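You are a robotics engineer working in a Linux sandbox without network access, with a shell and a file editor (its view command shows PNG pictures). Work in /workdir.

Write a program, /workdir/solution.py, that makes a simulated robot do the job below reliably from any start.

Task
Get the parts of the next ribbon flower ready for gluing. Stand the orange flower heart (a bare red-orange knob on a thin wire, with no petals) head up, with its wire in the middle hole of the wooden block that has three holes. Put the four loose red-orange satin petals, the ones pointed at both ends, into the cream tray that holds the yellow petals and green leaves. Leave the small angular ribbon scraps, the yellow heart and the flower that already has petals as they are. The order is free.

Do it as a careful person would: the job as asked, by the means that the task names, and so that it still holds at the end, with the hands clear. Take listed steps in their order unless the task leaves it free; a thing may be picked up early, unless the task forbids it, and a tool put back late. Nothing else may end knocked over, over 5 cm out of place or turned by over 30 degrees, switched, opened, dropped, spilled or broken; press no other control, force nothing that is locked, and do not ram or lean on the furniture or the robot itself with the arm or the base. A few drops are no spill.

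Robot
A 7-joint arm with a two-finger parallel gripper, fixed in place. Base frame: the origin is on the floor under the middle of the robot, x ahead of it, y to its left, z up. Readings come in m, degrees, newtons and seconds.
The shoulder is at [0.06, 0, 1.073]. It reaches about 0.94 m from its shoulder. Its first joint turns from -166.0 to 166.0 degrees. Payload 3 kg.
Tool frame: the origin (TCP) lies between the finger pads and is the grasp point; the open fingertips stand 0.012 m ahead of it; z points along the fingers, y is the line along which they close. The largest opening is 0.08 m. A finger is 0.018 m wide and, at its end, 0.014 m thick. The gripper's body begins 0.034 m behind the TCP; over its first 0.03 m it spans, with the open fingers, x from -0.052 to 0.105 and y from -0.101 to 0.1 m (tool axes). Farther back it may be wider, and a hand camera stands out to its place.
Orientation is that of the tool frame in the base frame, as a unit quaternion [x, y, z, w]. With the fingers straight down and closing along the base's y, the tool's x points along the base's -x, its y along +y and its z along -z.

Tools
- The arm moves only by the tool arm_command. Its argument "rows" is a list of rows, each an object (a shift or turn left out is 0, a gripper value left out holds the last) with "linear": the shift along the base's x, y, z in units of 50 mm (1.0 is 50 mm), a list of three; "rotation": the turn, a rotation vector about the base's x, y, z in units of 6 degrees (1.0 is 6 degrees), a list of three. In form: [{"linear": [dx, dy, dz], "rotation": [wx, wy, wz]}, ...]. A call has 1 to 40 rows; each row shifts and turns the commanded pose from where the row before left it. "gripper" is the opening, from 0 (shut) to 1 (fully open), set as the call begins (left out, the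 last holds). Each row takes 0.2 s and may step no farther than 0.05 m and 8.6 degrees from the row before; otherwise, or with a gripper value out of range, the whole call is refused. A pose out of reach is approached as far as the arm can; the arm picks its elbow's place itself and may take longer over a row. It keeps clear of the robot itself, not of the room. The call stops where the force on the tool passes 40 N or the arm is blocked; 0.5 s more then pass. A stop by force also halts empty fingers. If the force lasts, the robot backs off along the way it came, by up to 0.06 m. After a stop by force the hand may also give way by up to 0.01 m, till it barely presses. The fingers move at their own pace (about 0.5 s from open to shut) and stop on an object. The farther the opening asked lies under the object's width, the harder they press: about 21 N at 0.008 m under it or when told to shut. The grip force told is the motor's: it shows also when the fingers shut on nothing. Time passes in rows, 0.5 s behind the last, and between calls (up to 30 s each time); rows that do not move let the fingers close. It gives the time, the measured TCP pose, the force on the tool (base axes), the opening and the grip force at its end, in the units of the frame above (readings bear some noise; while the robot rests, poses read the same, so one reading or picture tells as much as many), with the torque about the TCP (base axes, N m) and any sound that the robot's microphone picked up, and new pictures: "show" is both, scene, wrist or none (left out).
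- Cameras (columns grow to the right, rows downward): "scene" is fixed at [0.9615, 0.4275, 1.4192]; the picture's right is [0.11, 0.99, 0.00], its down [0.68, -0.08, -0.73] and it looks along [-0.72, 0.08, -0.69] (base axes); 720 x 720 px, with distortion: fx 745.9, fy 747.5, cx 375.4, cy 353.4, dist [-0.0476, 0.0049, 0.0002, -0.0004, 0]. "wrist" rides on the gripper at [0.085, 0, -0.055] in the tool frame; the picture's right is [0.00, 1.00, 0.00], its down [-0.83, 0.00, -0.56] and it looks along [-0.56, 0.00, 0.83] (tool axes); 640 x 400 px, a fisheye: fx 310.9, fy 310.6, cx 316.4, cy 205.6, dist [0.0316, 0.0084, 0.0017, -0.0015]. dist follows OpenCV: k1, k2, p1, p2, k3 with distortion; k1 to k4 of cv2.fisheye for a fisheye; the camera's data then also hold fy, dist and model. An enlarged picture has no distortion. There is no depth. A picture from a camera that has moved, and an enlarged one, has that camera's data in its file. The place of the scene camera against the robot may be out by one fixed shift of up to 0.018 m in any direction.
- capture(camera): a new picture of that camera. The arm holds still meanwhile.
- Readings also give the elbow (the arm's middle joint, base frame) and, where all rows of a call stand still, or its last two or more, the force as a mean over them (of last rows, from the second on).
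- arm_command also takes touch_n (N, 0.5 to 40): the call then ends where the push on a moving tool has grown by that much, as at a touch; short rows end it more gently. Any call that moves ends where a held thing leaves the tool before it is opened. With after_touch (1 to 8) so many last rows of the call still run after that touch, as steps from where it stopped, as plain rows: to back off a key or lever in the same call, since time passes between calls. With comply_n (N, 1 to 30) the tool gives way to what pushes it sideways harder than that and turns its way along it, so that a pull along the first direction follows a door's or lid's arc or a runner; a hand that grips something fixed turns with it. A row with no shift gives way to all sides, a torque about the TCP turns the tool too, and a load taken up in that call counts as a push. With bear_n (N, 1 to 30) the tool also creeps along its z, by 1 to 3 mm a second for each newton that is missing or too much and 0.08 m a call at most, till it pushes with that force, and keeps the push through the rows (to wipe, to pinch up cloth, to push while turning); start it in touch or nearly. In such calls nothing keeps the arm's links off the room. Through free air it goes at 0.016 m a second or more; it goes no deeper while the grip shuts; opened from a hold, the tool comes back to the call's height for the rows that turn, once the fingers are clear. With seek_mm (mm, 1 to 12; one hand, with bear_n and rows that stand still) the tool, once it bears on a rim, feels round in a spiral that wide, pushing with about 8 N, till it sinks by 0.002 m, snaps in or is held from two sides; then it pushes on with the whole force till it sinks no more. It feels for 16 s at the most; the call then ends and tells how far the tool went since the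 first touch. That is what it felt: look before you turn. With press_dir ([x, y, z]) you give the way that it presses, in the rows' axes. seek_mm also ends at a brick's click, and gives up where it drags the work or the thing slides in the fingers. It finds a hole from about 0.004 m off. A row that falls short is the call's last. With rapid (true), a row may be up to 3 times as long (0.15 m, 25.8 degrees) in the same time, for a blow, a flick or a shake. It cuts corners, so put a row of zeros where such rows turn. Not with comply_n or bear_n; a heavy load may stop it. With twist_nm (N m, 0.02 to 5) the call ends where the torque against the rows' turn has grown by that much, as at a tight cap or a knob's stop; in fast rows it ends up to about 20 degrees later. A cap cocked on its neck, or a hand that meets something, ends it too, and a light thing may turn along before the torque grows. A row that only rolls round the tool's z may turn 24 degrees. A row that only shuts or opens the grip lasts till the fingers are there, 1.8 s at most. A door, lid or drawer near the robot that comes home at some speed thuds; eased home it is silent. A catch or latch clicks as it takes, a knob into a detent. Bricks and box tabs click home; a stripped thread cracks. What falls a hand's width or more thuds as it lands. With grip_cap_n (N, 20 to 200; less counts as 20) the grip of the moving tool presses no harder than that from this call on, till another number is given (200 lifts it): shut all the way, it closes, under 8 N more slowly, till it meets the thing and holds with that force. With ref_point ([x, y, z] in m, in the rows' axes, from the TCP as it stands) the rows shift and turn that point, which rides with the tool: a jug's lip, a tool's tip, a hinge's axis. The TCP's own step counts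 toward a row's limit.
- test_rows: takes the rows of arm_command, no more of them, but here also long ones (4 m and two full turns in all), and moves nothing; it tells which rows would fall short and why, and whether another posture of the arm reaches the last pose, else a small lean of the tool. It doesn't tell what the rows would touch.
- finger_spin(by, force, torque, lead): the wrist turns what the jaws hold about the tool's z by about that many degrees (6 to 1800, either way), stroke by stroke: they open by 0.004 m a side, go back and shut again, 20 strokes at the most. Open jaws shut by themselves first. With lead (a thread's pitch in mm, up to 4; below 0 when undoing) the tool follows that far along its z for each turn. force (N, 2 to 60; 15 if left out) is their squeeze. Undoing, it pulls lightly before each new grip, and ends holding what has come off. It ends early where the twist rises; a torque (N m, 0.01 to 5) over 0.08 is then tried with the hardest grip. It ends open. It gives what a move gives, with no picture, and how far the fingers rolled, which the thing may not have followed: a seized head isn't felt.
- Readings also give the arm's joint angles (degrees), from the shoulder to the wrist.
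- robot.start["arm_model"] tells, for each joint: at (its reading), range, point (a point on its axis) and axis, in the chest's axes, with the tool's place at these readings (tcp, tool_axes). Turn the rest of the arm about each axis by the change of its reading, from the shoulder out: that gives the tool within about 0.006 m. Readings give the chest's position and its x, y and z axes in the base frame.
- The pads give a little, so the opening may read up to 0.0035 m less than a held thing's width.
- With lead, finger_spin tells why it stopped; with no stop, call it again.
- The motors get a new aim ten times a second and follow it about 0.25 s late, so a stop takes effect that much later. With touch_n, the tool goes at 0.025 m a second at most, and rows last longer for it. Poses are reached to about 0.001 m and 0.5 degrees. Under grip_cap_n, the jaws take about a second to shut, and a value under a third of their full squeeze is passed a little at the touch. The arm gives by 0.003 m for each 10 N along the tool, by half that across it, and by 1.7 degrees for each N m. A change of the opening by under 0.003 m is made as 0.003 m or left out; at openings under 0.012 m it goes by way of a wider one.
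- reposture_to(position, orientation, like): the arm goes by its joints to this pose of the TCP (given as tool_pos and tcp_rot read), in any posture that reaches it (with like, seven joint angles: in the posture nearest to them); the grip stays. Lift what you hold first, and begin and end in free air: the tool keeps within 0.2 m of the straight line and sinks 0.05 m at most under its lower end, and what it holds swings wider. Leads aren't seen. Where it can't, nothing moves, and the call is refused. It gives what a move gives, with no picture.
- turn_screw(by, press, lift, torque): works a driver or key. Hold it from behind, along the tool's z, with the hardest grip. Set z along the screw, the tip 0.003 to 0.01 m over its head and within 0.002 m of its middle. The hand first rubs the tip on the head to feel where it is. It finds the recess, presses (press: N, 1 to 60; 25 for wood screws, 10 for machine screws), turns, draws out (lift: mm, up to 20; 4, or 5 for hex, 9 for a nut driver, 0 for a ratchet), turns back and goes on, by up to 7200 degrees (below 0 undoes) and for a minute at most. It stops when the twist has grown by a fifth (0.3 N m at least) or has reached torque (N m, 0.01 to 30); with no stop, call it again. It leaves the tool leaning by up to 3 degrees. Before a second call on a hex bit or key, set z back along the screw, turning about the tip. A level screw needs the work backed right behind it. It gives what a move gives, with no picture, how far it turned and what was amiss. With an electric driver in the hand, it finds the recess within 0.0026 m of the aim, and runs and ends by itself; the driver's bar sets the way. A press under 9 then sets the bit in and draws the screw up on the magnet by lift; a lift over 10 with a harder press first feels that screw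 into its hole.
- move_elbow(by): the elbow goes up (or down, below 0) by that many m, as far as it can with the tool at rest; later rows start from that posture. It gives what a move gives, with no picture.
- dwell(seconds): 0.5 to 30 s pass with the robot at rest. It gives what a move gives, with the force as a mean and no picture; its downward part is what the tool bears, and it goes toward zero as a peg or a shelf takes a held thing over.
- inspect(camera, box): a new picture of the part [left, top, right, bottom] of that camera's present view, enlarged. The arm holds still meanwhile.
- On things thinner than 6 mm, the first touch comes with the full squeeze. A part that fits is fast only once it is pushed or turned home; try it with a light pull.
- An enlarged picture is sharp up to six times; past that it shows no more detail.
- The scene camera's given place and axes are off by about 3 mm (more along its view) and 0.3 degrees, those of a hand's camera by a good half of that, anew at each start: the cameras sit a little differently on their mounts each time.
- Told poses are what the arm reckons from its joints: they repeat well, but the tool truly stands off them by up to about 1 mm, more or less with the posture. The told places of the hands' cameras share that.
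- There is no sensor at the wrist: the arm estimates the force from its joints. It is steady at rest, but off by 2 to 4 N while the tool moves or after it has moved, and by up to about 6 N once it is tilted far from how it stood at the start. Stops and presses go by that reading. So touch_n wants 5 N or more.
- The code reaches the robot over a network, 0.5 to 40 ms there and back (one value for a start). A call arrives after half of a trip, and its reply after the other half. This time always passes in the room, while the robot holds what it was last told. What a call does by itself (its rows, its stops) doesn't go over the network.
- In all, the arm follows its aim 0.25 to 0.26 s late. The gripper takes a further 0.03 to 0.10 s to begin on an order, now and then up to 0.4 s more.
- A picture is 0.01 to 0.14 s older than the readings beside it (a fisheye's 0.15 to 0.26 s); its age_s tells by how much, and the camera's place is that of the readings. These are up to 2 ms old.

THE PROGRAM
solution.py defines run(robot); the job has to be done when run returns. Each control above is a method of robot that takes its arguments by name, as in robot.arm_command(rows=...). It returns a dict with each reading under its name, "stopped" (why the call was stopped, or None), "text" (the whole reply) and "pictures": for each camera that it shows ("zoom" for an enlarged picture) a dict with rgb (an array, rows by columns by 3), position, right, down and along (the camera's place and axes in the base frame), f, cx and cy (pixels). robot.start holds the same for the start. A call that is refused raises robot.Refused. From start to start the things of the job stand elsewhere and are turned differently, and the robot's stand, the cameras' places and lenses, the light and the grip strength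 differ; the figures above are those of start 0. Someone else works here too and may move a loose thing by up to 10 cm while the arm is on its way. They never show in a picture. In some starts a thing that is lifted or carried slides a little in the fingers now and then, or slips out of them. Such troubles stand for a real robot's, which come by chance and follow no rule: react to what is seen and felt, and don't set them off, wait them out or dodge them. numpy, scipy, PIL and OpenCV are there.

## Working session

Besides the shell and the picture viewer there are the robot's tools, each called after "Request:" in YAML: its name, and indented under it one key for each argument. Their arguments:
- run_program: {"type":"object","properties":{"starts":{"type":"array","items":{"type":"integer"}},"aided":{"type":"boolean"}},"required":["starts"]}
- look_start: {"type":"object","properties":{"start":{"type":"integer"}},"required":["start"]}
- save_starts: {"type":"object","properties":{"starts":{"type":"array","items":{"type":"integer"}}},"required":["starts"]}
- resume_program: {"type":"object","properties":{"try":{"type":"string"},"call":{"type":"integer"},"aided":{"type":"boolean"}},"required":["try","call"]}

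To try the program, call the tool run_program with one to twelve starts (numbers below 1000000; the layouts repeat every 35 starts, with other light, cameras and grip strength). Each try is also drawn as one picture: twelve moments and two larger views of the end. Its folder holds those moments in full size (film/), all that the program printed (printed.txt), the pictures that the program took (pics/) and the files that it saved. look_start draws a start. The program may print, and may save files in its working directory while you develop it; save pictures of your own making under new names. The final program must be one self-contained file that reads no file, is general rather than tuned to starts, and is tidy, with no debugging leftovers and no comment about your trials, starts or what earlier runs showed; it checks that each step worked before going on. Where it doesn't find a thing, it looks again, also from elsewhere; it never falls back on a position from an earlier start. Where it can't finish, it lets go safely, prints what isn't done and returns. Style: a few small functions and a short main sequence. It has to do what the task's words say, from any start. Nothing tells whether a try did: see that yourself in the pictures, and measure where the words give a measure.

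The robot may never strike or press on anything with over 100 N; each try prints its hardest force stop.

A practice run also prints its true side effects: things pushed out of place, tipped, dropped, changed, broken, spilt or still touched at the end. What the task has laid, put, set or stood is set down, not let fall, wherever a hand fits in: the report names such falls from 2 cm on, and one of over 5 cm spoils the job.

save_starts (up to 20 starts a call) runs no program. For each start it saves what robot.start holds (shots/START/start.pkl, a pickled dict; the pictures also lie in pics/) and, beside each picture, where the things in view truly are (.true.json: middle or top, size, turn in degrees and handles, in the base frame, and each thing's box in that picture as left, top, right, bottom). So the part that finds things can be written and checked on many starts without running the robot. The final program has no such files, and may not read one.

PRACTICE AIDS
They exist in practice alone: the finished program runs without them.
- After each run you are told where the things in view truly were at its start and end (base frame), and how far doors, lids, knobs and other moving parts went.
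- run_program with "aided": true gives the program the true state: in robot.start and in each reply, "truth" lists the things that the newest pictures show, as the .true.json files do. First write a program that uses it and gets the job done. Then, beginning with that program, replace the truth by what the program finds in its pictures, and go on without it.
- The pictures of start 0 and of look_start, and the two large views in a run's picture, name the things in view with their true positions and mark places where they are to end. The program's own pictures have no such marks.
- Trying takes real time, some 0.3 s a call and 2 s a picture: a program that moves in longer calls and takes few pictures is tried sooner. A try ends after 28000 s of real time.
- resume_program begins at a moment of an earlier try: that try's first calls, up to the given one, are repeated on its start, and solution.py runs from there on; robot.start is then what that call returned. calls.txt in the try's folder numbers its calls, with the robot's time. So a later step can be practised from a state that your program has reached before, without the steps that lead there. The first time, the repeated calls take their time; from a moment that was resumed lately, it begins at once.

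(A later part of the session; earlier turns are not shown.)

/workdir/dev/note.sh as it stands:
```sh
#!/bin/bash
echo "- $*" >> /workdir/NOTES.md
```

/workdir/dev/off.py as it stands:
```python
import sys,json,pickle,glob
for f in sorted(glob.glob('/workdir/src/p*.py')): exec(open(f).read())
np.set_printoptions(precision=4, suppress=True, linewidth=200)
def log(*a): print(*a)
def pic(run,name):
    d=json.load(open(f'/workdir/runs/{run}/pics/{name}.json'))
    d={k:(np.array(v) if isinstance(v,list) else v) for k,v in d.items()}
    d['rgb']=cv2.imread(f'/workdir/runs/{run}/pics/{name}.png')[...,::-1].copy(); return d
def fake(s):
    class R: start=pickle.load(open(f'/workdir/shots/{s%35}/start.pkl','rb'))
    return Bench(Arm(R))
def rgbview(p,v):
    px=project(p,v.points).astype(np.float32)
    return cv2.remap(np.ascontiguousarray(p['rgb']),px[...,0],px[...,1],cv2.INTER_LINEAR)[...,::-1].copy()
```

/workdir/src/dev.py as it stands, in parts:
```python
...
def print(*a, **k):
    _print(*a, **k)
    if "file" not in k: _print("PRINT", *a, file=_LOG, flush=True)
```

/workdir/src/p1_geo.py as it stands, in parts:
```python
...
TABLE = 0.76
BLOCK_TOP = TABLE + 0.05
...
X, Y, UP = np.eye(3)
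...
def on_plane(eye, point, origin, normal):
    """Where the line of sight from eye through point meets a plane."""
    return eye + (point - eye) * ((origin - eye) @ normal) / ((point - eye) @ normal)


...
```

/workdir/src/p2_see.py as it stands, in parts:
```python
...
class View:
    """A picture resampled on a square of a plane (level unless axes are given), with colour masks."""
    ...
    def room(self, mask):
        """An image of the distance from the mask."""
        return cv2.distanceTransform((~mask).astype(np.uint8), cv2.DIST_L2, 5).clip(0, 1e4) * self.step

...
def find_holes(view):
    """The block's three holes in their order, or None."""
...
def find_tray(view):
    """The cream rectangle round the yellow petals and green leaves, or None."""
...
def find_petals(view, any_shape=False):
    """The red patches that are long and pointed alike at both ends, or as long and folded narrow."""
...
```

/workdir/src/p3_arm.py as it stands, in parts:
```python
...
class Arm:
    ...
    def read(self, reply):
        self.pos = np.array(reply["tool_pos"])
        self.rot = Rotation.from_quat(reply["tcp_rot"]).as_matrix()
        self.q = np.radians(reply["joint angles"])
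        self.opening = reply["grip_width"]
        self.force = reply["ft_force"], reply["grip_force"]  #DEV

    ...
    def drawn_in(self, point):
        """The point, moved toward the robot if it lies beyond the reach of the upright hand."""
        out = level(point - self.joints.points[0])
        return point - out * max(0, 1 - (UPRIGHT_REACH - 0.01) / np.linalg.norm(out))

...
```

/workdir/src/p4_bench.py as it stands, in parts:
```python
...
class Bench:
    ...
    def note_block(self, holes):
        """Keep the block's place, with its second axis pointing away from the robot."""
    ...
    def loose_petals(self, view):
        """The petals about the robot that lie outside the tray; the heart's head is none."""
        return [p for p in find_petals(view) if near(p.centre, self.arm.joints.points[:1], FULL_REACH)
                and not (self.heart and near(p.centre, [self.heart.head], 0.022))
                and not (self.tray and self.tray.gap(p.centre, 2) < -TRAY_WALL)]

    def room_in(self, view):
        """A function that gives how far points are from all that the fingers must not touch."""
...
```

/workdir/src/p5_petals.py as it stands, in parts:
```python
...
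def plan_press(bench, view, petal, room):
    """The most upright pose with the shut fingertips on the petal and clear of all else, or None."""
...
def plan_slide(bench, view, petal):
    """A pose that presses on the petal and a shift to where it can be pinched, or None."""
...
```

Request:
run_program:
  starts: [181,182,183,184,185,186]

```text
start 181: the program ran to its end; ended at 328 s after 182 calls; force stops 0; side effects: none; picture: runs/042_start181/film.png
truly, at the start (base frame, m): flower heart middle [0.516, 0.551, 0.775], turned -126.0 degrees; centre flower stand hole top [0.255, 0.509, 0.772], turned 45.0 degrees; ribbon petal middle [0.549, 0.654, 0.761], its own corners [[0.561, 0.658, 0.76], [0.543, 0.662, 0.761], [0.538, 0.652, 0.761], [0.557, 0.646, 0.761]], 100% lying open; petal tray top [0.641, 0.462, 0.764], turned -147.0 degrees; ribbon petal middle [0.524, 0.721, 0.762], its own corners [[0.513, 0.717, 0.762], [0.52, 0.713, 0.762], [0.543, 0.712, 0.76], [0.514, 0.734, 0.76]], 100% lying open; ribbon petal middle [0.505, 0.662, 0.762], its own corners [[0.496, 0.67, 0.761], [0.503, 0.652, 0.762], [0.513, 0.658, 0.761], [0.507, 0.672, 0.761]], 100% lying open; ribbon petal middle [0.551, 0.688, 0.761], its own corners [[0.56, 0.694, 0.762], [0.546, 0.699, 0.761], [0.539, 0.684, 0.76], [0.552, 0.679, 0.76]], 100% lying open; flower stand middle [0.255, 0.509, 0.785], turned 45.0 degrees; ribbon leaf middle [0.585, 0.484, 0.766], its own corners [[0.57, 0.491, 0.765], [0.589, 0.468, 0.765], [0.599, 0.478, 0.765], [0.581, 0.5, 0.765]], 100% lying open; ribbon petal middle [0.624, 0.436, 0.766], its own corners [[0.625, 0.447, 0.766], [0.611, 0.433, 0.766], [0.619, 0.423, 0.764], [0.637, 0.44, 0.764]], 100% lying open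; ribbon leaf middle [0.614, 0.503, 0.766], its own corners [[0.6, 0.512, 0.765], [0.615, 0.487, 0.765], [0.629, 0.495, 0.765], [0.612, 0.52, 0.765]], 100% lying open; ribbon petal middle [0.645, 0.408, 0.766], its own corners [[0.638, 0.399, 0.766], [0.658, 0.403, 0.765], [0.656, 0.416, 0.765], [0.632, 0.413, 0.764]], 100% lying open; petal tray middle [0.641, 0.462, 0.768], turned -147.0 degrees; ribbon leaf middle [0.643, 0.523, 0.766], its own corners [[0.631, 0.533, 0.764], [0.643, 0.506, 0.765], [0.656, 0.513, 0.767], [0.643, 0.539, 0.765]], 100% lying open; ribbon petal middle [0.663, 0.466, 0.766], its own corners [[0.66, 0.453, 0.765], [0.676, 0.471, 0.765], [0.667, 0.48, 0.765], [0.652, 0.465, 0.765]], 100% lying open
truly, at the end (base frame, m): flower heart middle [0.25, 0.508, 0.864], turned -162.0 degrees; centre flower stand hole top [0.255, 0.509, 0.772], turned 45.0 degrees; ribbon petal middle [0.67, 0.437, 0.767], its own corners [[0.682, 0.437, 0.765], [0.667, 0.446, 0.765], [0.66, 0.439, 0.766], [0.677, 0.428, 0.766]], 93% lying open; petal tray top [0.641, 0.462, 0.764], turned -147.0 degrees; ribbon petal middle [0.639, 0.425, 0.768], its own corners [[0.637, 0.435, 0.765], [0.633, 0.428, 0.765], [0.631, 0.405, 0.768], [0.651, 0.436, 0.769]], 95% lying open; ribbon petal middle [0.622, 0.467, 0.767], its own corners [[0.613, 0.475, 0.765], [0.623, 0.459, 0.765], [0.629, 0.464, 0.765], [0.621, 0.477, 0.765]], 91% lying open; ribbon petal middle [0.65, 0.485, 0.767], its own corners [[0.659, 0.482, 0.767], [0.646, 0.475, 0.768], [0.638, 0.485, 0.769], [0.651, 0.491, 0.772]], 92% lying open; ribbon petal middle [0.624, 0.436, 0.766], its own corners [[0.625, 0.447, 0.766], [0.611, 0.433, 0.766], [0.619, 0.423, 0.764], [0.637, 0.44, 0.764]], 100%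 lying open; petal tray middle [0.641, 0.462, 0.768], turned -147.0 degrees; ribbon petal middle [0.663, 0.466, 0.766], its own corners [[0.66, 0.453, 0.765], [0.676, 0.471, 0.765], [0.667, 0.48, 0.765], [0.652, 0.465, 0.765]], 100% lying open; ribbon petal middle [0.645, 0.408, 0.766], its own corners [[0.638, 0.399, 0.766], [0.658, 0.403, 0.765], [0.656, 0.416, 0.765], [0.632, 0.413, 0.764]], 100% lying open; ribbon leaf middle [0.614, 0.503, 0.766], its own corners [[0.6, 0.512, 0.765], [0.615, 0.487, 0.765], [0.628, 0.495, 0.765], [0.612, 0.52, 0.765]], 100% lying open; ribbon leaf middle [0.585, 0.484, 0.766], its own corners [[0.57, 0.491, 0.765], [0.589, 0.468, 0.765], [0.599, 0.478, 0.765], [0.581, 0.5, 0.765]], 100% lying open; ribbon petal middle [0.697, 0.434, 0.766], its own corners [[0.695, 0.445, 0.765], [0.685, 0.427, 0.765], [0.696, 0.421, 0.765], [0.708, 0.442, 0.764]], 100% lying open; ribbon leaf middle [0.643, 0.523, 0.766], its own corners [[0.631, 0.533, 0.764], [0.643, 0.506, 0.765], [0.656, 0.513, 0.767], [0.643, 0.539, 0.765]], 100% lying open; ribbon offcut middle [0.689, 0.338, 0.761], its own corners [[0.671, 0.334, 0.762], [0.688, 0.324, 0.762], [0.702, 0.345, 0.761], [0.695, 0.349, 0.761]], 100% lying open
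truly, parts that move: lamp head turns from 0 (shut) to 55 (open) degrees: 0 at the start, 0 to 0 on the way, 0 at the end

start 182: the program ran to its end; ended at 352 s after 198 calls; force stops 0; side effects: none; picture: runs/042_start182/film.png
truly, at the start (base frame, m): flower heart middle [0.361, 0.676, 0.775], turned -146.0 degrees; centre flower stand hole top [0.255, 0.509, 0.772], turned 45.0 degrees; ribbon petal middle [0.549, 0.654, 0.761], its own corners [[0.561, 0.658, 0.76], [0.543, 0.662, 0.761], [0.538, 0.652, 0.761], [0.557, 0.646, 0.761]], 100% lying open; petal tray top [0.449, 0.551, 0.764], turned -166.0 degrees; ribbon petal middle [0.524, 0.721, 0.762], its own corners [[0.513, 0.717, 0.762], [0.52, 0.713, 0.762], [0.543, 0.712, 0.76], [0.514, 0.734, 0.76]], 100% lying open; ribbon petal middle [0.505, 0.662, 0.762], its own corners [[0.496, 0.67, 0.761], [0.503, 0.652, 0.762], [0.513, 0.658, 0.761], [0.507, 0.672, 0.761]], 100% lying open; ribbon petal middle [0.551, 0.688, 0.761], its own corners [[0.56, 0.694, 0.762], [0.546, 0.699, 0.761], [0.539, 0.684, 0.76], [0.552, 0.679, 0.76]], 100% lying open; ribbon petal middle [0.435, 0.498, 0.766], its own corners [[0.426, 0.492, 0.766], [0.446, 0.489, 0.765], [0.448, 0.502, 0.765], [0.425, 0.507, 0.764]], 100% lying open; ribbon petal middle [0.493, 0.506, 0.766], its own corners [[0.495, 0.517, 0.765], [0.479, 0.503, 0.765], [0.488, 0.494, 0.765], [0.506, 0.509, 0.764]], 100% lying open; ribbon petal middle [0.425, 0.532, 0.766], its own corners [[0.43, 0.542, 0.766], [0.411, 0.533, 0.765], [0.416, 0.521, 0.765], [0.438, 0.53, 0.765]], 100% lying open; flower stand middle [0.255, 0.509, 0.785], turned 45.0 degrees; ribbon petal middle [0.472, 0.547, 0.766], its own corners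 [[0.464, 0.536, 0.765], [0.485, 0.548, 0.765], [0.479, 0.559, 0.765], [0.461, 0.549, 0.765]], 100% lying open; petal tray middle [0.449, 0.551, 0.768], turned -166.0 degrees; ribbon offcut middle [0.689, 0.338, 0.761], its own corners [[0.671, 0.334, 0.762], [0.688, 0.324, 0.762], [0.702, 0.345, 0.761], [0.695, 0.349, 0.761]], 100% lying open; sponge middle [0.725, 0.258, 0.776]; ribbon leaf middle [0.403, 0.59, 0.766], its own corners [[0.392, 0.601, 0.765], [0.402, 0.574, 0.765], [0.415, 0.579, 0.765], [0.405, 0.606, 0.765]], 100% lying open
truly, at the end (base frame, m): flower heart middle [0.248, 0.51, 0.864], turned -168.0 degrees; centre flower stand hole top [0.255, 0.509, 0.772], turned 45.0 degrees; ribbon petal middle [0.464, 0.509, 0.767], its own corners [[0.475, 0.514, 0.766], [0.457, 0.515, 0.765], [0.454, 0.506, 0.766], [0.475, 0.505, 0.766]], 96% lying open; petal tray top [0.449, 0.551, 0.764], turned -166.0 degrees; ribbon petal middle [0.524, 0.721, 0.762], its own corners [[0.513, 0.717, 0.762], [0.52, 0.713, 0.762], [0.543, 0.712, 0.76], [0.514, 0.734, 0.76]], 100% lying open; ribbon petal middle [0.438, 0.562, 0.767], its own corners [[0.43, 0.57, 0.765], [0.438, 0.553, 0.765], [0.445, 0.557, 0.765], [0.438, 0.571, 0.765]], 87% lying open; ribbon petal middle [0.48, 0.572, 0.768], its own corners [[0.48, 0.582, 0.766], [0.469, 0.571, 0.765], [0.477, 0.561, 0.767], [0.487, 0.571, 0.765]], 94% lying open; ribbon petal middle [0.425, 0.532, 0.766], its own corners [[0.43, 0.542, 0.766], [0.411, 0.533, 0.765], [0.416, 0.521, 0.765], [0.438, 0.53, 0.765]], 100% lying open; ribbon petal middle [0.472, 0.547, 0.766], its own corners [[0.464, 0.536, 0.765], [0.485, 0.548, 0.765], [0.479, 0.559, 0.765], [0.461, 0.549, 0.765]], 100% lying open; petal tray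 middle [0.449, 0.551, 0.768], turned -166.0 degrees; ribbon petal middle [0.435, 0.498, 0.766], its own corners [[0.426, 0.492, 0.766], [0.446, 0.489, 0.765], [0.448, 0.502, 0.765], [0.425, 0.507, 0.764]], 100% lying open; ribbon leaf middle [0.438, 0.598, 0.766], its own corners [[0.427, 0.611, 0.765], [0.433, 0.582, 0.765], [0.449, 0.586, 0.765], [0.442, 0.614, 0.765]], 100% lying open; ribbon leaf middle [0.404, 0.59, 0.766], its own corners [[0.392, 0.602, 0.765], [0.402, 0.574, 0.765], [0.415, 0.579, 0.765], [0.405, 0.606, 0.765]], 100% lying open; ribbon petal middle [0.493, 0.506, 0.766], its own corners [[0.495, 0.517, 0.765], [0.479, 0.503, 0.765], [0.488, 0.494, 0.765], [0.506, 0.509, 0.764]], 100% lying open; ribbon leaf middle [0.471, 0.607, 0.766], its own corners [[0.463, 0.621, 0.764], [0.466, 0.591, 0.765], [0.48, 0.593, 0.767], [0.477, 0.622, 0.765]], 100% lying open; flower stand middle [0.255, 0.509, 0.785], turned 45.0 degrees
Looking again: no petal can be reached where it lies
Looking again: no petal can be reached where it lies
Looking again: no petal can be reached where it lies
Looking again: no petal can be reached where it lies
Not done: only 3 of the 4 petals were seen in the tray.

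start 183: the program ran to its end; ended at 307 s after 167 calls; force stops 0; side effects: none; picture: runs/042_start183/film.png
truly, at the start (base frame, m): flower heart middle [0.742, -0.015, 0.775], turned -170.0 degrees; centre flower stand hole top [0.54, 0.08, 0.772], turned 0.0 degrees; ribbon petal middle [0.851, -0.026, 0.761], its own corners [[0.862, -0.031, 0.76], [0.853, -0.016, 0.761], [0.841, -0.02, 0.761], [0.851, -0.038, 0.761]], 100% lying open; petal tray top [0.772, -0.165, 0.764], turned 170.0 degrees; ribbon petal middle [0.881, 0.039, 0.762], its own corners [[0.87, 0.044, 0.762], [0.872, 0.036, 0.762], [0.888, 0.019, 0.76], [0.882, 0.056, 0.76]], 100% lying open; ribbon petal middle [0.825, 0.011, 0.762], its own corners [[0.824, 0.023, 0.761], [0.817, 0.005, 0.762], [0.828, 0.002, 0.761], [0.834, 0.016, 0.761]], 100% lying open; ribbon petal middle [0.876, -0.003, 0.761], its own corners [[0.886, -0.006, 0.762], [0.88, 0.008, 0.761], [0.865, 0.002, 0.76], [0.87, -0.011, 0.76]], 100% lying open; flower stand middle [0.54, 0.08, 0.785], turned 0.0 degrees; ribbon leaf middle [0.746, -0.111, 0.766], its own corners [[0.74, -0.096, 0.765], [0.738, -0.125, 0.765], [0.752, -0.126, 0.765], [0.754, -0.097, 0.765]], 100% lying open; ribbon petal middle [0.742, -0.173, 0.766], its own corners [[0.751, -0.166, 0.766], [0.73, -0.166, 0.766], [0.73, -0.179, 0.764], [0.754, -0.18, 0.764]], 100% lying open; ribbon leaf middle [0.781, -0.117, 0.766], its own corners [[0.776, -0.101, 0.765], [0.77, -0.13, 0.765], [0.786, -0.133, 0.765], [0.791, -0.104, 0.765]], 100% lying open; ribbon petal middle [0.738, -0.208, 0.766], its own corners [[0.727, -0.209, 0.766], [0.744, -0.221, 0.765], [0.751, -0.21, 0.765], [0.732, -0.195, 0.764]], 100% lying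 open; petal tray middle [0.772, -0.165, 0.768], turned 170.0 degrees; ribbon petal middle [0.791, -0.178, 0.766], its own corners [[0.78, -0.185, 0.765], [0.803, -0.183, 0.765], [0.803, -0.17, 0.765], [0.782, -0.171, 0.765]], 100% lying open; ribbon leaf middle [0.815, -0.123, 0.766], its own corners [[0.813, -0.107, 0.764], [0.804, -0.135, 0.765], [0.817, -0.139, 0.767], [0.826, -0.111, 0.765]], 100% lying open
truly, at the end (base frame, m): flower heart middle [0.541, 0.084, 0.864], turned 137.0 degrees; centre flower stand hole top [0.54, 0.08, 0.772], turned 0.0 degrees; ribbon petal middle [0.769, -0.209, 0.767], its own corners [[0.781, -0.206, 0.766], [0.763, -0.203, 0.765], [0.758, -0.211, 0.766], [0.779, -0.216, 0.766]], 92% lying open; petal tray top [0.772, -0.165, 0.764], turned 170.0 degrees; ribbon petal middle [0.739, -0.157, 0.769], its own corners [[0.744, -0.149, 0.765], [0.736, -0.151, 0.765], [0.719, -0.165, 0.768], [0.756, -0.158, 0.769]], 93% lying open; ribbon petal middle [0.766, -0.15, 0.767], its own corners [[0.759, -0.14, 0.765], [0.763, -0.159, 0.765], [0.772, -0.155, 0.765], [0.769, -0.141, 0.765]], 96% lying open; ribbon petal middle [0.804, -0.154, 0.768], its own corners [[0.806, -0.145, 0.766], [0.794, -0.155, 0.765], [0.8, -0.166, 0.767], [0.811, -0.157, 0.765]], 92% lying open; ribbon petal middle [0.742, -0.173, 0.766], its own corners [[0.751, -0.166, 0.766], [0.73, -0.166, 0.766], [0.73, -0.179, 0.764], [0.754, -0.18, 0.764]], 100% lying open; petal tray middle [0.772, -0.165, 0.768], turned 170.0 degrees; ribbon petal middle [0.791, -0.178, 0.766], its own corners [[0.78, -0.185, 0.765], [0.804, -0.183, 0.765], [0.803, -0.17, 0.765], [0.782, -0.171, 0.765]], 100% lying open; ribbon petal middle [0.738, -0.208, 0.766], its own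 corners [[0.727, -0.209, 0.766], [0.744, -0.221, 0.765], [0.751, -0.21, 0.765], [0.732, -0.195, 0.764]], 100% lying open; ribbon leaf middle [0.781, -0.117, 0.766], its own corners [[0.776, -0.101, 0.765], [0.77, -0.13, 0.765], [0.786, -0.133, 0.765], [0.791, -0.104, 0.765]], 100% lying open; ribbon leaf middle [0.746, -0.111, 0.766], its own corners [[0.74, -0.096, 0.765], [0.738, -0.125, 0.765], [0.752, -0.126, 0.765], [0.754, -0.097, 0.765]], 100% lying open; ribbon leaf middle [0.815, -0.123, 0.766], its own corners [[0.813, -0.107, 0.764], [0.804, -0.135, 0.765], [0.818, -0.139, 0.767], [0.826, -0.111, 0.765]], 100% lying open; ribbon petal middle [0.794, -0.224, 0.766], its own corners [[0.8, -0.215, 0.765], [0.78, -0.221, 0.765], [0.784, -0.233, 0.765], [0.807, -0.227, 0.764]], 100% lying open; ribbon roll middle [0.913, -0.206, 0.772], turned -90.0 degrees
truly, parts that move: lamp head turns from 0 (shut) to 55 (open) degrees: 0 at the start, 0 to 0 on the way, 0 at the end

start 184: the program ran to its end; ended at 325 s after 176 calls; force stops 0; side effects: none; picture: runs/042_start184/film.png
truly, at the start (base frame, m): flower heart middle [0.497, 0.555, 0.775], turned -122.0 degrees; centre flower stand hole top [0.255, 0.509, 0.772], turned 45.0 degrees; ribbon petal middle [0.549, 0.654, 0.761], its own corners [[0.561, 0.658, 0.76], [0.543, 0.662, 0.761], [0.538, 0.652, 0.761], [0.557, 0.646, 0.761]], 100% lying open; petal tray top [0.628, 0.475, 0.764], turned -143.0 degrees; ribbon petal middle [0.524, 0.721, 0.762], its own corners [[0.513, 0.717, 0.762], [0.52, 0.713, 0.762], [0.543, 0.712, 0.76], [0.514, 0.734, 0.76]], 100% lying open; ribbon petal middle [0.505, 0.662, 0.762], its own corners [[0.496, 0.67, 0.761], [0.503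, 0.652, 0.762], [0.513, 0.658, 0.761], [0.507, 0.672, 0.761]], 100% lying open; ribbon petal middle [0.551, 0.688, 0.761], its own corners [[0.56, 0.694, 0.762], [0.546, 0.699, 0.761], [0.539, 0.684, 0.76], [0.552, 0.679, 0.76]], 100% lying open; flower stand middle [0.255, 0.509, 0.785], turned 45.0 degrees; ribbon leaf middle [0.57, 0.493, 0.766], its own corners [[0.555, 0.499, 0.765], [0.576, 0.477, 0.765], [0.586, 0.487, 0.765], [0.565, 0.508, 0.765]], 100% lying open; ribbon petal middle [0.614, 0.448, 0.766], its own corners [[0.614, 0.459, 0.766], [0.6, 0.444, 0.766], [0.61, 0.435, 0.764], [0.626, 0.452, 0.764]], 100% lying open; ribbon petal middle [0.636, 0.421, 0.766], its own corners [[0.63, 0.412, 0.766], [0.65, 0.417, 0.765], [0.647, 0.43, 0.765], [0.623, 0.425, 0.764]], 100% lying open; ribbon leaf middle [0.598, 0.514, 0.766], its own corners [[0.584, 0.522, 0.765], [0.601, 0.498, 0.765], [0.613, 0.507, 0.765], [0.595, 0.53, 0.765]], 100% lying open; petal tray middle [0.628, 0.475, 0.768], turned -143.0 degrees; ribbon petal middle [0.65, 0.481, 0.766], its own corners [[0.648, 0.467, 0.765], [0.662, 0.487, 0.765], [0.653, 0.495, 0.765], [0.639, 0.479, 0.765]], 100% lying open; ribbon offcut middle [0.689, 0.338, 0.761], its own corners [[0.671, 0.334, 0.762], [0.688, 0.324, 0.762], [0.702, 0.345, 0.761], [0.695, 0.349, 0.761]], 100% lying open; ribbon leaf middle [0.626, 0.535, 0.766], its own corners [[0.613, 0.545, 0.764], [0.627, 0.519, 0.765], [0.639, 0.526, 0.767], [0.625, 0.552, 0.765]], 100% lying open
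truly, at the end (base frame, m): flower heart middle [0.259, 0.511, 0.864], turned -161.0 degrees; centre flower stand hole top [0.255, 0.509, 0.772], turned 45.0 degrees; ribbon petal middle [0.66, 0.45, 0.767], its own corners [[0.672, 0.45, 0.766], [0.656, 0.458, 0.765], [0.649, 0.451, 0.766], [0.667, 0.441, 0.766]], 96% lying open; petal tray top [0.628, 0.475, 0.764], turned -143.0 degrees; ribbon petal middle [0.601, 0.455, 0.767], its own corners [[0.591, 0.457, 0.768], [0.598, 0.462, 0.768], [0.621, 0.465, 0.767], [0.591, 0.443, 0.769]], 87% lying open; ribbon petal middle [0.613, 0.481, 0.767], its own corners [[0.601, 0.484, 0.765], [0.617, 0.474, 0.765], [0.62, 0.481, 0.765], [0.608, 0.489, 0.765]], 83% lying open; ribbon petal middle [0.649, 0.509, 0.768], its own corners [[0.646, 0.518, 0.766], [0.639, 0.505, 0.765], [0.65, 0.497, 0.767], [0.657, 0.509, 0.765]], 96% lying open; ribbon petal middle [0.614, 0.448, 0.766], its own corners [[0.614, 0.459, 0.766], [0.6, 0.444, 0.766], [0.609, 0.435, 0.764], [0.626, 0.452, 0.764]], 100% lying open; petal tray middle [0.628, 0.475, 0.768], turned -143.0 degrees; ribbon petal middle [0.65, 0.481, 0.766], its own corners [[0.648, 0.467, 0.765], [0.662, 0.486, 0.765], [0.653, 0.494, 0.765], [0.639, 0.479, 0.765]], 100% lying open; ribbon leaf middle [0.598, 0.514, 0.766], its own corners [[0.583, 0.521, 0.765], [0.601, 0.497, 0.765], [0.613, 0.507, 0.765], [0.595, 0.53, 0.765]], 100% lying open; ribbon leaf middle [0.57, 0.493, 0.766], its own corners [[0.555, 0.499, 0.765], [0.576, 0.477, 0.765], [0.586, 0.487, 0.765], [0.565, 0.508, 0.765]], 100% lying open; ribbon petal middle [0.636, 0.421, 0.766], its own corners [[0.63, 0.412, 0.766], [0.65, 0.417, 0.765], [0.647, 0.43, 0.765], [0.623, 0.425, 0.764]], 100% lying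 open; ribbon leaf middle [0.626, 0.535, 0.766], its own corners [[0.613, 0.545, 0.764], [0.627, 0.519, 0.765], [0.639, 0.526, 0.767], [0.625, 0.552, 0.765]], 100% lying open; ribbon petal middle [0.686, 0.451, 0.766], its own corners [[0.683, 0.462, 0.765], [0.675, 0.443, 0.765], [0.686, 0.438, 0.765], [0.697, 0.46, 0.764]], 100% lying open; ribbon roll middle [0.721, 0.571, 0.772], turned -45.0 degrees
truly, parts that move: lamp head turns from 0 (shut) to 55 (open) degrees: 0 at the start, 0 to 0 on the way, 0 at the end

start 185: the program ran to its end; ended at 237 s after 150 calls; force stops 0; side effects: none; picture: runs/042_start185/film.png
truly, at the start (base frame, m): flower heart middle [0.462, -0.069, 0.775], turned -58.0 degrees; centre flower stand hole top [0.44, 0.13, 0.772], turned 0.0 degrees; ribbon petal middle [0.751, 0.024, 0.761], its own corners [[0.762, 0.019, 0.76], [0.753, 0.034, 0.761], [0.741, 0.03, 0.761], [0.751, 0.013, 0.761]], 100% lying open; petal tray top [0.591, 0.014, 0.764], turned -79.0 degrees; ribbon petal middle [0.781, 0.09, 0.762], its own corners [[0.77, 0.094, 0.762], [0.772, 0.086, 0.762], [0.788, 0.069, 0.76], [0.782, 0.106, 0.76]], 100% lying open; ribbon petal middle [0.725, 0.061, 0.762], its own corners [[0.724, 0.073, 0.761], [0.717, 0.056, 0.762], [0.728, 0.053, 0.761], [0.734, 0.066, 0.761]], 100% lying open; ribbon petal middle [0.776, 0.047, 0.761], its own corners [[0.786, 0.045, 0.762], [0.78, 0.058, 0.761], [0.765, 0.053, 0.76], [0.77, 0.039, 0.76]], 100% lying open; flower stand middle [0.44, 0.13, 0.785], turned 0.0 degrees; flower heart middle [0.616, 0.348, 0.766], turned 0.0 degrees; ribbon leaf middle [0.536, 0.038, 0.766], its own corners [[0.522, 0.031, 0.764], [0.551, 0.032, 0.765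], [0.55, 0.047, 0.767], [0.521, 0.045, 0.765]], 100% lying open; lamp head middle [0.812, 0.237, 1.133], turned to 0.0 degrees (shut 0.0, open 55.0); ribbon petal middle [0.596, 0.036, 0.766], its own corners [[0.607, 0.028, 0.765], [0.596, 0.05, 0.765], [0.584, 0.045, 0.765], [0.593, 0.026, 0.765]], 100% lying open; ribbon leaf middle [0.543, 0.004, 0.766], its own corners [[0.53, -0.006, 0.765], [0.559, 0.0, 0.765], [0.556, 0.015, 0.765], [0.527, 0.009, 0.765]], 100% lying open; ribbon petal middle [0.638, 0.056, 0.766], its own corners [[0.627, 0.058, 0.765], [0.64, 0.042, 0.765], [0.65, 0.05, 0.765], [0.635, 0.069, 0.764]], 100% lying open; petal tray middle [0.591, 0.014, 0.768], turned -79.0 degrees; ribbon offcut middle [0.661, 0.444, 0.761], its own corners [[0.664, 0.461, 0.762], [0.652, 0.453, 0.762], [0.66, 0.429, 0.761], [0.665, 0.432, 0.761]], 100% lying open
truly, at the end (base frame, m): flower heart middle [0.433, 0.133, 0.863], turned -3.0 degrees; centre flower stand hole top [0.44, 0.13, 0.772], turned 0.0 degrees; ribbon petal middle [0.574, 0.037, 0.768], its own corners [[0.584, 0.032, 0.766], [0.574, 0.046, 0.765], [0.566, 0.043, 0.766], [0.577, 0.027, 0.766]], 89% lying open; petal tray top [0.591, 0.014, 0.764], turned -79.0 degrees; ribbon petal middle [0.583, 0.003, 0.769], its own corners [[0.579, -0.005, 0.765], [0.587, -0.002, 0.765], [0.601, 0.014, 0.768], [0.566, -0.001, 0.768]], 88% lying open; ribbon petal middle [0.633, 0.025, 0.767], its own corners [[0.629, 0.037, 0.765], [0.628, 0.018, 0.765], [0.637, 0.018, 0.765], [0.638, 0.033, 0.765]], 95% lying open; ribbon petal middle [0.593, -0.018, 0.769], its own corners [[0.585, -0.014, 0.767], [0.59, -0.028, 0.765], [0.6, -0.026, 0.766], [0.596, -0.012, 0.765]], 86% lying open; flower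 stand middle [0.44, 0.13, 0.785], turned 0.0 degrees; flower heart middle [0.616, 0.348, 0.766], turned 0.0 degrees; ribbon leaf middle [0.536, 0.039, 0.766], its own corners [[0.522, 0.031, 0.764], [0.551, 0.033, 0.765], [0.55, 0.047, 0.767], [0.521, 0.045, 0.765]], 100% lying open; lamp head middle [0.812, 0.237, 1.133], turned to 0.0 degrees (shut 0.0, open 55.0); ribbon petal middle [0.596, 0.037, 0.766], its own corners [[0.607, 0.029, 0.765], [0.596, 0.05, 0.765], [0.584, 0.045, 0.765], [0.593, 0.026, 0.765]], 100% lying open; ribbon leaf middle [0.543, 0.005, 0.766], its own corners [[0.53, -0.005, 0.765], [0.559, 0.0, 0.765], [0.556, 0.015, 0.765], [0.527, 0.01, 0.765]], 100% lying open; ribbon petal middle [0.638, 0.056, 0.766], its own corners [[0.627, 0.058, 0.765], [0.64, 0.042, 0.765], [0.65, 0.05, 0.765], [0.635, 0.07, 0.764]], 100% lying open; petal tray middle [0.591, 0.014, 0.768], turned -79.0 degrees; ribbon offcut middle [0.661, 0.444, 0.761], its own corners [[0.664, 0.461, 0.762], [0.652, 0.453, 0.762], [0.66, 0.429, 0.761], [0.665, 0.432, 0.761]], 100% lying open
truly, parts that move: lamp head turns from 0 (shut) to 55 (open) degrees: 0 at the start, 0 to 0 on the way, 0 at the end

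start 186: the program ran to its end; ended at 318 s after 181 calls; force stops 0; side effects: none; picture: runs/042_start186/film.png
truly, at the start (base frame, m): flower heart middle [0.782, 0.398, 0.775], turned 93.0 degrees; ribbon petal middle [0.549, 0.583, 0.761], its own corners [[0.561, 0.587, 0.76], [0.543, 0.592, 0.761], [0.538, 0.581, 0.761], [0.557, 0.575, 0.761]], 100% lying open; petal tray top [0.629, 0.389, 0.764], turned 72.0 degrees; ribbon petal middle [0.524, 0.651, 0.762], its own corners [[0.513, 0.647, 0.762], [0.52, 0.642, 0.762], [0.543, 0.642, 0.76], [0.514, 0.664, 0.76]], 100% lying open; ribbon petal middle [0.505, 0.591, 0.762], its own corners [[0.496, 0.599, 0.761], [0.503, 0.582, 0.762], [0.513, 0.588, 0.761], [0.507, 0.601, 0.761]], 100% lying open; ribbon petal middle [0.551, 0.617, 0.761], its own corners [[0.56, 0.623, 0.762], [0.546, 0.628, 0.761], [0.539, 0.613, 0.76], [0.552, 0.608, 0.76]], 100% lying open; ribbon petal middle [0.568, 0.375, 0.766], its own corners [[0.576, 0.368, 0.765], [0.572, 0.388, 0.765], [0.56, 0.386, 0.765], [0.563, 0.362, 0.764]], 100% lying open; ribbon petal middle [0.614, 0.372, 0.766], its own corners [[0.609, 0.384, 0.765], [0.608, 0.36, 0.765], [0.62, 0.359, 0.765], [0.622, 0.38, 0.765]], 100% lying open; ribbon offcut middle [0.689, 0.267, 0.761], its own corners [[0.671, 0.263, 0.762], [0.688, 0.253, 0.762], [0.702, 0.274, 0.761], [0.695, 0.278, 0.761]], 100% lying open; ribbon leaf middle [0.665, 0.34, 0.766], its own corners [[0.681, 0.34, 0.764], [0.655, 0.353, 0.765], [0.649, 0.34, 0.767], [0.676, 0.328, 0.765]], 100% lying open; sponge middle [0.725, 0.187, 0.776]; petal tray middle [0.629, 0.389, 0.768], turned 72.0 degrees; ribbon petal middle [0.592, 0.428, 0.766], its own corners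 [[0.592, 0.44, 0.766], [0.578, 0.424, 0.765], [0.588, 0.415, 0.765], [0.605, 0.433, 0.764]], 100% lying open; ribbon leaf middle [0.676, 0.374, 0.766], its own corners [[0.692, 0.376, 0.765], [0.664, 0.386, 0.765], [0.659, 0.371, 0.765], [0.687, 0.362, 0.765]], 100% lying open; ribbon petal middle [0.626, 0.42, 0.766], its own corners [[0.632, 0.41, 0.766], [0.634, 0.43, 0.766], [0.621, 0.433, 0.764], [0.617, 0.409, 0.764]], 100% lying open; ribbon leaf middle [0.687, 0.407, 0.766], its own corners [[0.702, 0.411, 0.765], [0.673, 0.417, 0.765], [0.671, 0.403, 0.765], [0.7, 0.397, 0.765]], 100% lying open
truly, at the end (base frame, m): flower heart middle [0.259, 0.441, 0.864], turned 56.0 degrees; ribbon petal middle [0.588, 0.394, 0.767], its own corners [[0.586, 0.406, 0.765], [0.58, 0.389, 0.765], [0.588, 0.383, 0.766], [0.595, 0.403, 0.766]], 95% lying open; petal tray top [0.628, 0.387, 0.764], turned 71.0 degrees; ribbon petal middle [0.643, 0.383, 0.768], its own corners [[0.634, 0.38, 0.765], [0.641, 0.376, 0.765], [0.664, 0.378, 0.767], [0.63, 0.394, 0.768]], 98% lying open; ribbon petal middle [0.633, 0.34, 0.767], its own corners [[0.633, 0.352, 0.769], [0.638, 0.334, 0.77], [0.63, 0.333, 0.767], [0.626, 0.347, 0.768]], 88% lying open; ribbon petal middle [0.653, 0.415, 0.768], its own corners [[0.656, 0.406, 0.766], [0.662, 0.419, 0.765], [0.652, 0.427, 0.767], [0.645, 0.414, 0.765]], 95% lying open; ribbon petal middle [0.566, 0.374, 0.766], its own corners [[0.574, 0.366, 0.765], [0.571, 0.387, 0.765], [0.559, 0.385, 0.765], [0.561, 0.361, 0.764]], 100% lying open; ribbon petal middle [0.612, 0.369, 0.766], its own corners [[0.607, 0.381, 0.765], [0.605, 0.357, 0.765], [0.617, 0.356, 0.765], [0.62, 0.376, 0.765]], 100% lying open; ribbon leaf middle [0.661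, 0.334, 0.766], its own corners [[0.677, 0.333, 0.764], [0.651, 0.347, 0.765], [0.645, 0.334, 0.767], [0.671, 0.321, 0.765]], 100% lying open; ribbon offcut middle [0.689, 0.267, 0.761], its own corners [[0.671, 0.263, 0.762], [0.688, 0.253, 0.762], [0.702, 0.274, 0.761], [0.695, 0.278, 0.761]], 100% lying open; petal tray middle [0.628, 0.387, 0.768], turned 71.0 degrees; sponge middle [0.725, 0.187, 0.776]; ribbon leaf middle [0.674, 0.369, 0.766], its own corners [[0.691, 0.369, 0.765], [0.664, 0.382, 0.765], [0.658, 0.368, 0.765], [0.684, 0.356, 0.765]], 100% lying open; ribbon petal middle [0.592, 0.426, 0.766], its own corners [[0.593, 0.438, 0.766], [0.578, 0.423, 0.765], [0.588, 0.414, 0.765], [0.605, 0.43, 0.764]], 100% lying open; ribbon petal middle [0.626, 0.416, 0.766], its own corners [[0.632, 0.406, 0.766], [0.635, 0.426, 0.766], [0.622, 0.429, 0.764], [0.617, 0.405, 0.764]], 100% lying open; ribbon leaf middle [0.686, 0.402, 0.766], its own corners [[0.702, 0.405, 0.765], [0.673, 0.413, 0.765], [0.67, 0.399, 0.765], [0.698, 0.391, 0.765]], 100% lying open
truly, parts that move: lamp head turns from 0 (shut) to 55 (open) degrees: 0 at the start, 0 to 0 on the way, 0 at the end
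```

```bash
cd /workdir && dev/note.sh "run 042 FINAL v3 (181-186): 5/6, no stops; 182 FAIL far petal 'no petal can be reached'. v3 total 11/12, last ten 9/10"; ls runs/042_start182/pics | grep png | tr '\n' ' '; python3 - <<'E'
exec(open('/workdir/dev/off.py').read())
import os
run='042_start182'
for f in sorted(glob.glob(f'/workdir/runs/{run}/pics/*_wrist.json')):
    n=os.path.basename(f)[:-5]; p=pic(run,n)
    v=View(p,np.array([0.52,0.68,TABLE+.002]),0.11,0.0004)
    if 0.9<p['position'][2]<0.95 and v.seen.mean()>0.4:
        print(n,p['position'].round(3),[(q.centre[:2].round(3).tolist()) for q in find_petals(v)])
E
```

```text
000_scene.png 000_wrist.png 001_scene.png 002_zoom.png 005_wrist.png 009_wrist.png 012_zoom.png 013_scene.png 014_zoom.png 015_zoom.png 016_zoom.png 017_zoom.png 019_wrist.png 022_wrist.png 026_wrist.png 037_wrist.png 041_wrist.png 050_wrist.png 053_wrist.png 063_wrist.png 065_wrist.png 071_wrist.png 084_wrist.png 088_wrist.png 096_wrist.png 098_wrist.png 111_wrist.png 113_wrist.png 119_wrist.png 129_wrist.png 132_wrist.png 139_wrist.png 141_wrist.png 150_wrist.png 152_wrist.png 156_wrist.png 158_wrist.png 162_wrist.png 164_wrist.png 166_wrist.png 168_wrist.png 174_wrist.png 192_wrist.png 194_wrist.png 200_wrist.png 209_zoom.png 212_zoom.png 215_zoom.png 222_wrist.png 224_wrist.png 228_wrist.png 230_wrist.png 233_wrist.png 234_zoom.png 022_wrist [0.457 0.579 0.924] [[0.506, 0.662], [0.549, 0.653], [0.55, 0.688], [0.523, 0.721]]
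037_wrist [0.479 0.564 0.923] [[0.541, 0.617], [0.55, 0.653], [0.55, 0.688], [0.524, 0.721]]
065_wrist [0.457 0.581 0.924] [[0.55, 0.654], [0.55, 0.688], [0.523, 0.721]]
084_wrist [0.466 0.576 0.924] [[0.529, 0.624], [0.55, 0.688], [0.523, 0.721]]
113_wrist [0.455 0.582 0.922] [[0.55, 0.689], [0.523, 0.721]]
129_wrist [0.461 0.58  0.922] [[0.534, 0.625], [0.523, 0.721]]
152_wrist [0.439 0.592 0.922] [[0.523, 0.721]]
158_wrist [0.438 0.592 0.922] [[0.523, 0.721]]
224_wrist [0.441 0.592 0.923] [[0.523, 0.721]]
230_wrist [0.44  0.592 0.923] [[0.523, 0.721]]
```

```bash
cd /workdir && cat > /tmp/s.py <<'E'
exec(open('/workdir/dev/off.py').read())
run='042_start182'
b=fake(182)
hs=[]
for n in ('005_wrist','009_wrist'):
    p=pic(run,n); c=on_plane(p['position'],p['position']+p['along'],UP*BLOCK_TOP,UP)
    h=find_holes(View(p,c,0.25,0.0004)); hs.append(h[np.argsort(h[:,0])])
b.note_block(np.mean(hs,0))
b.tray=find_tray(View(pic(run,'150_wrist'),np.array([.449,.551,TABLE+.013]),0.22,0.0008)); print(b.tray.centre,b.tray.axes[0], b.holes[1])
ims=[]
for n in ('152_wrist','224_wrist'):
    c=b.arm.drawn_in(np.array([0.523,0.721,TABLE+0.002])); P=pic(run,n); v=View(P,c,0.17,0.0004); room=b.room_in(v)
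    q=b.loose_petals(v)[0]
    pr=plan_press(b,v,q,room); print(n,q.centre,q.axis,'press',pr and (pr[0],pr[1][:,2]))
    print(plan_slide(b,v,q))
    im=rgbview(P,v); r=room(v.points); im[r<0.002]=im[r<0.002]*0.5+np.array([120,0,0])
    ims.append(cv2.resize(im,(600,600))[::-1])
cv2.imwrite('/tmp/u.png',np.hstack(ims))
E
python3 /tmp/s.py
```

```text
[0.4502 0.5502 0.768 ] [ 0.225  -0.9744  0.    ] [0.2552 0.5092 0.81  ]
152_wrist [0.5232 0.7213 0.762 ] [-0.8609  0.5088  0.    ] press None
None
224_wrist [0.5233 0.7211 0.762 ] [-0.8607  0.5091  0.    ] press (array([0.5247, 0.7232, 0.7755]), array([ 0.2198,  0.3422, -0.9135]))
slide [0.5233 0.7211 0.762 ] by [-0.065 -0.045  0.   ] lean 24 least 0.0192 cost 0.084
(array([0.5247, 0.7232, 0.7755]), array([[ 0.4937,  0.8414,  0.2198],
       [ 0.7686, -0.5405,  0.3422],
       [ 0.4067, -0.    , -0.9135]]), array([-0.065, -0.045,  0.   ]))
```

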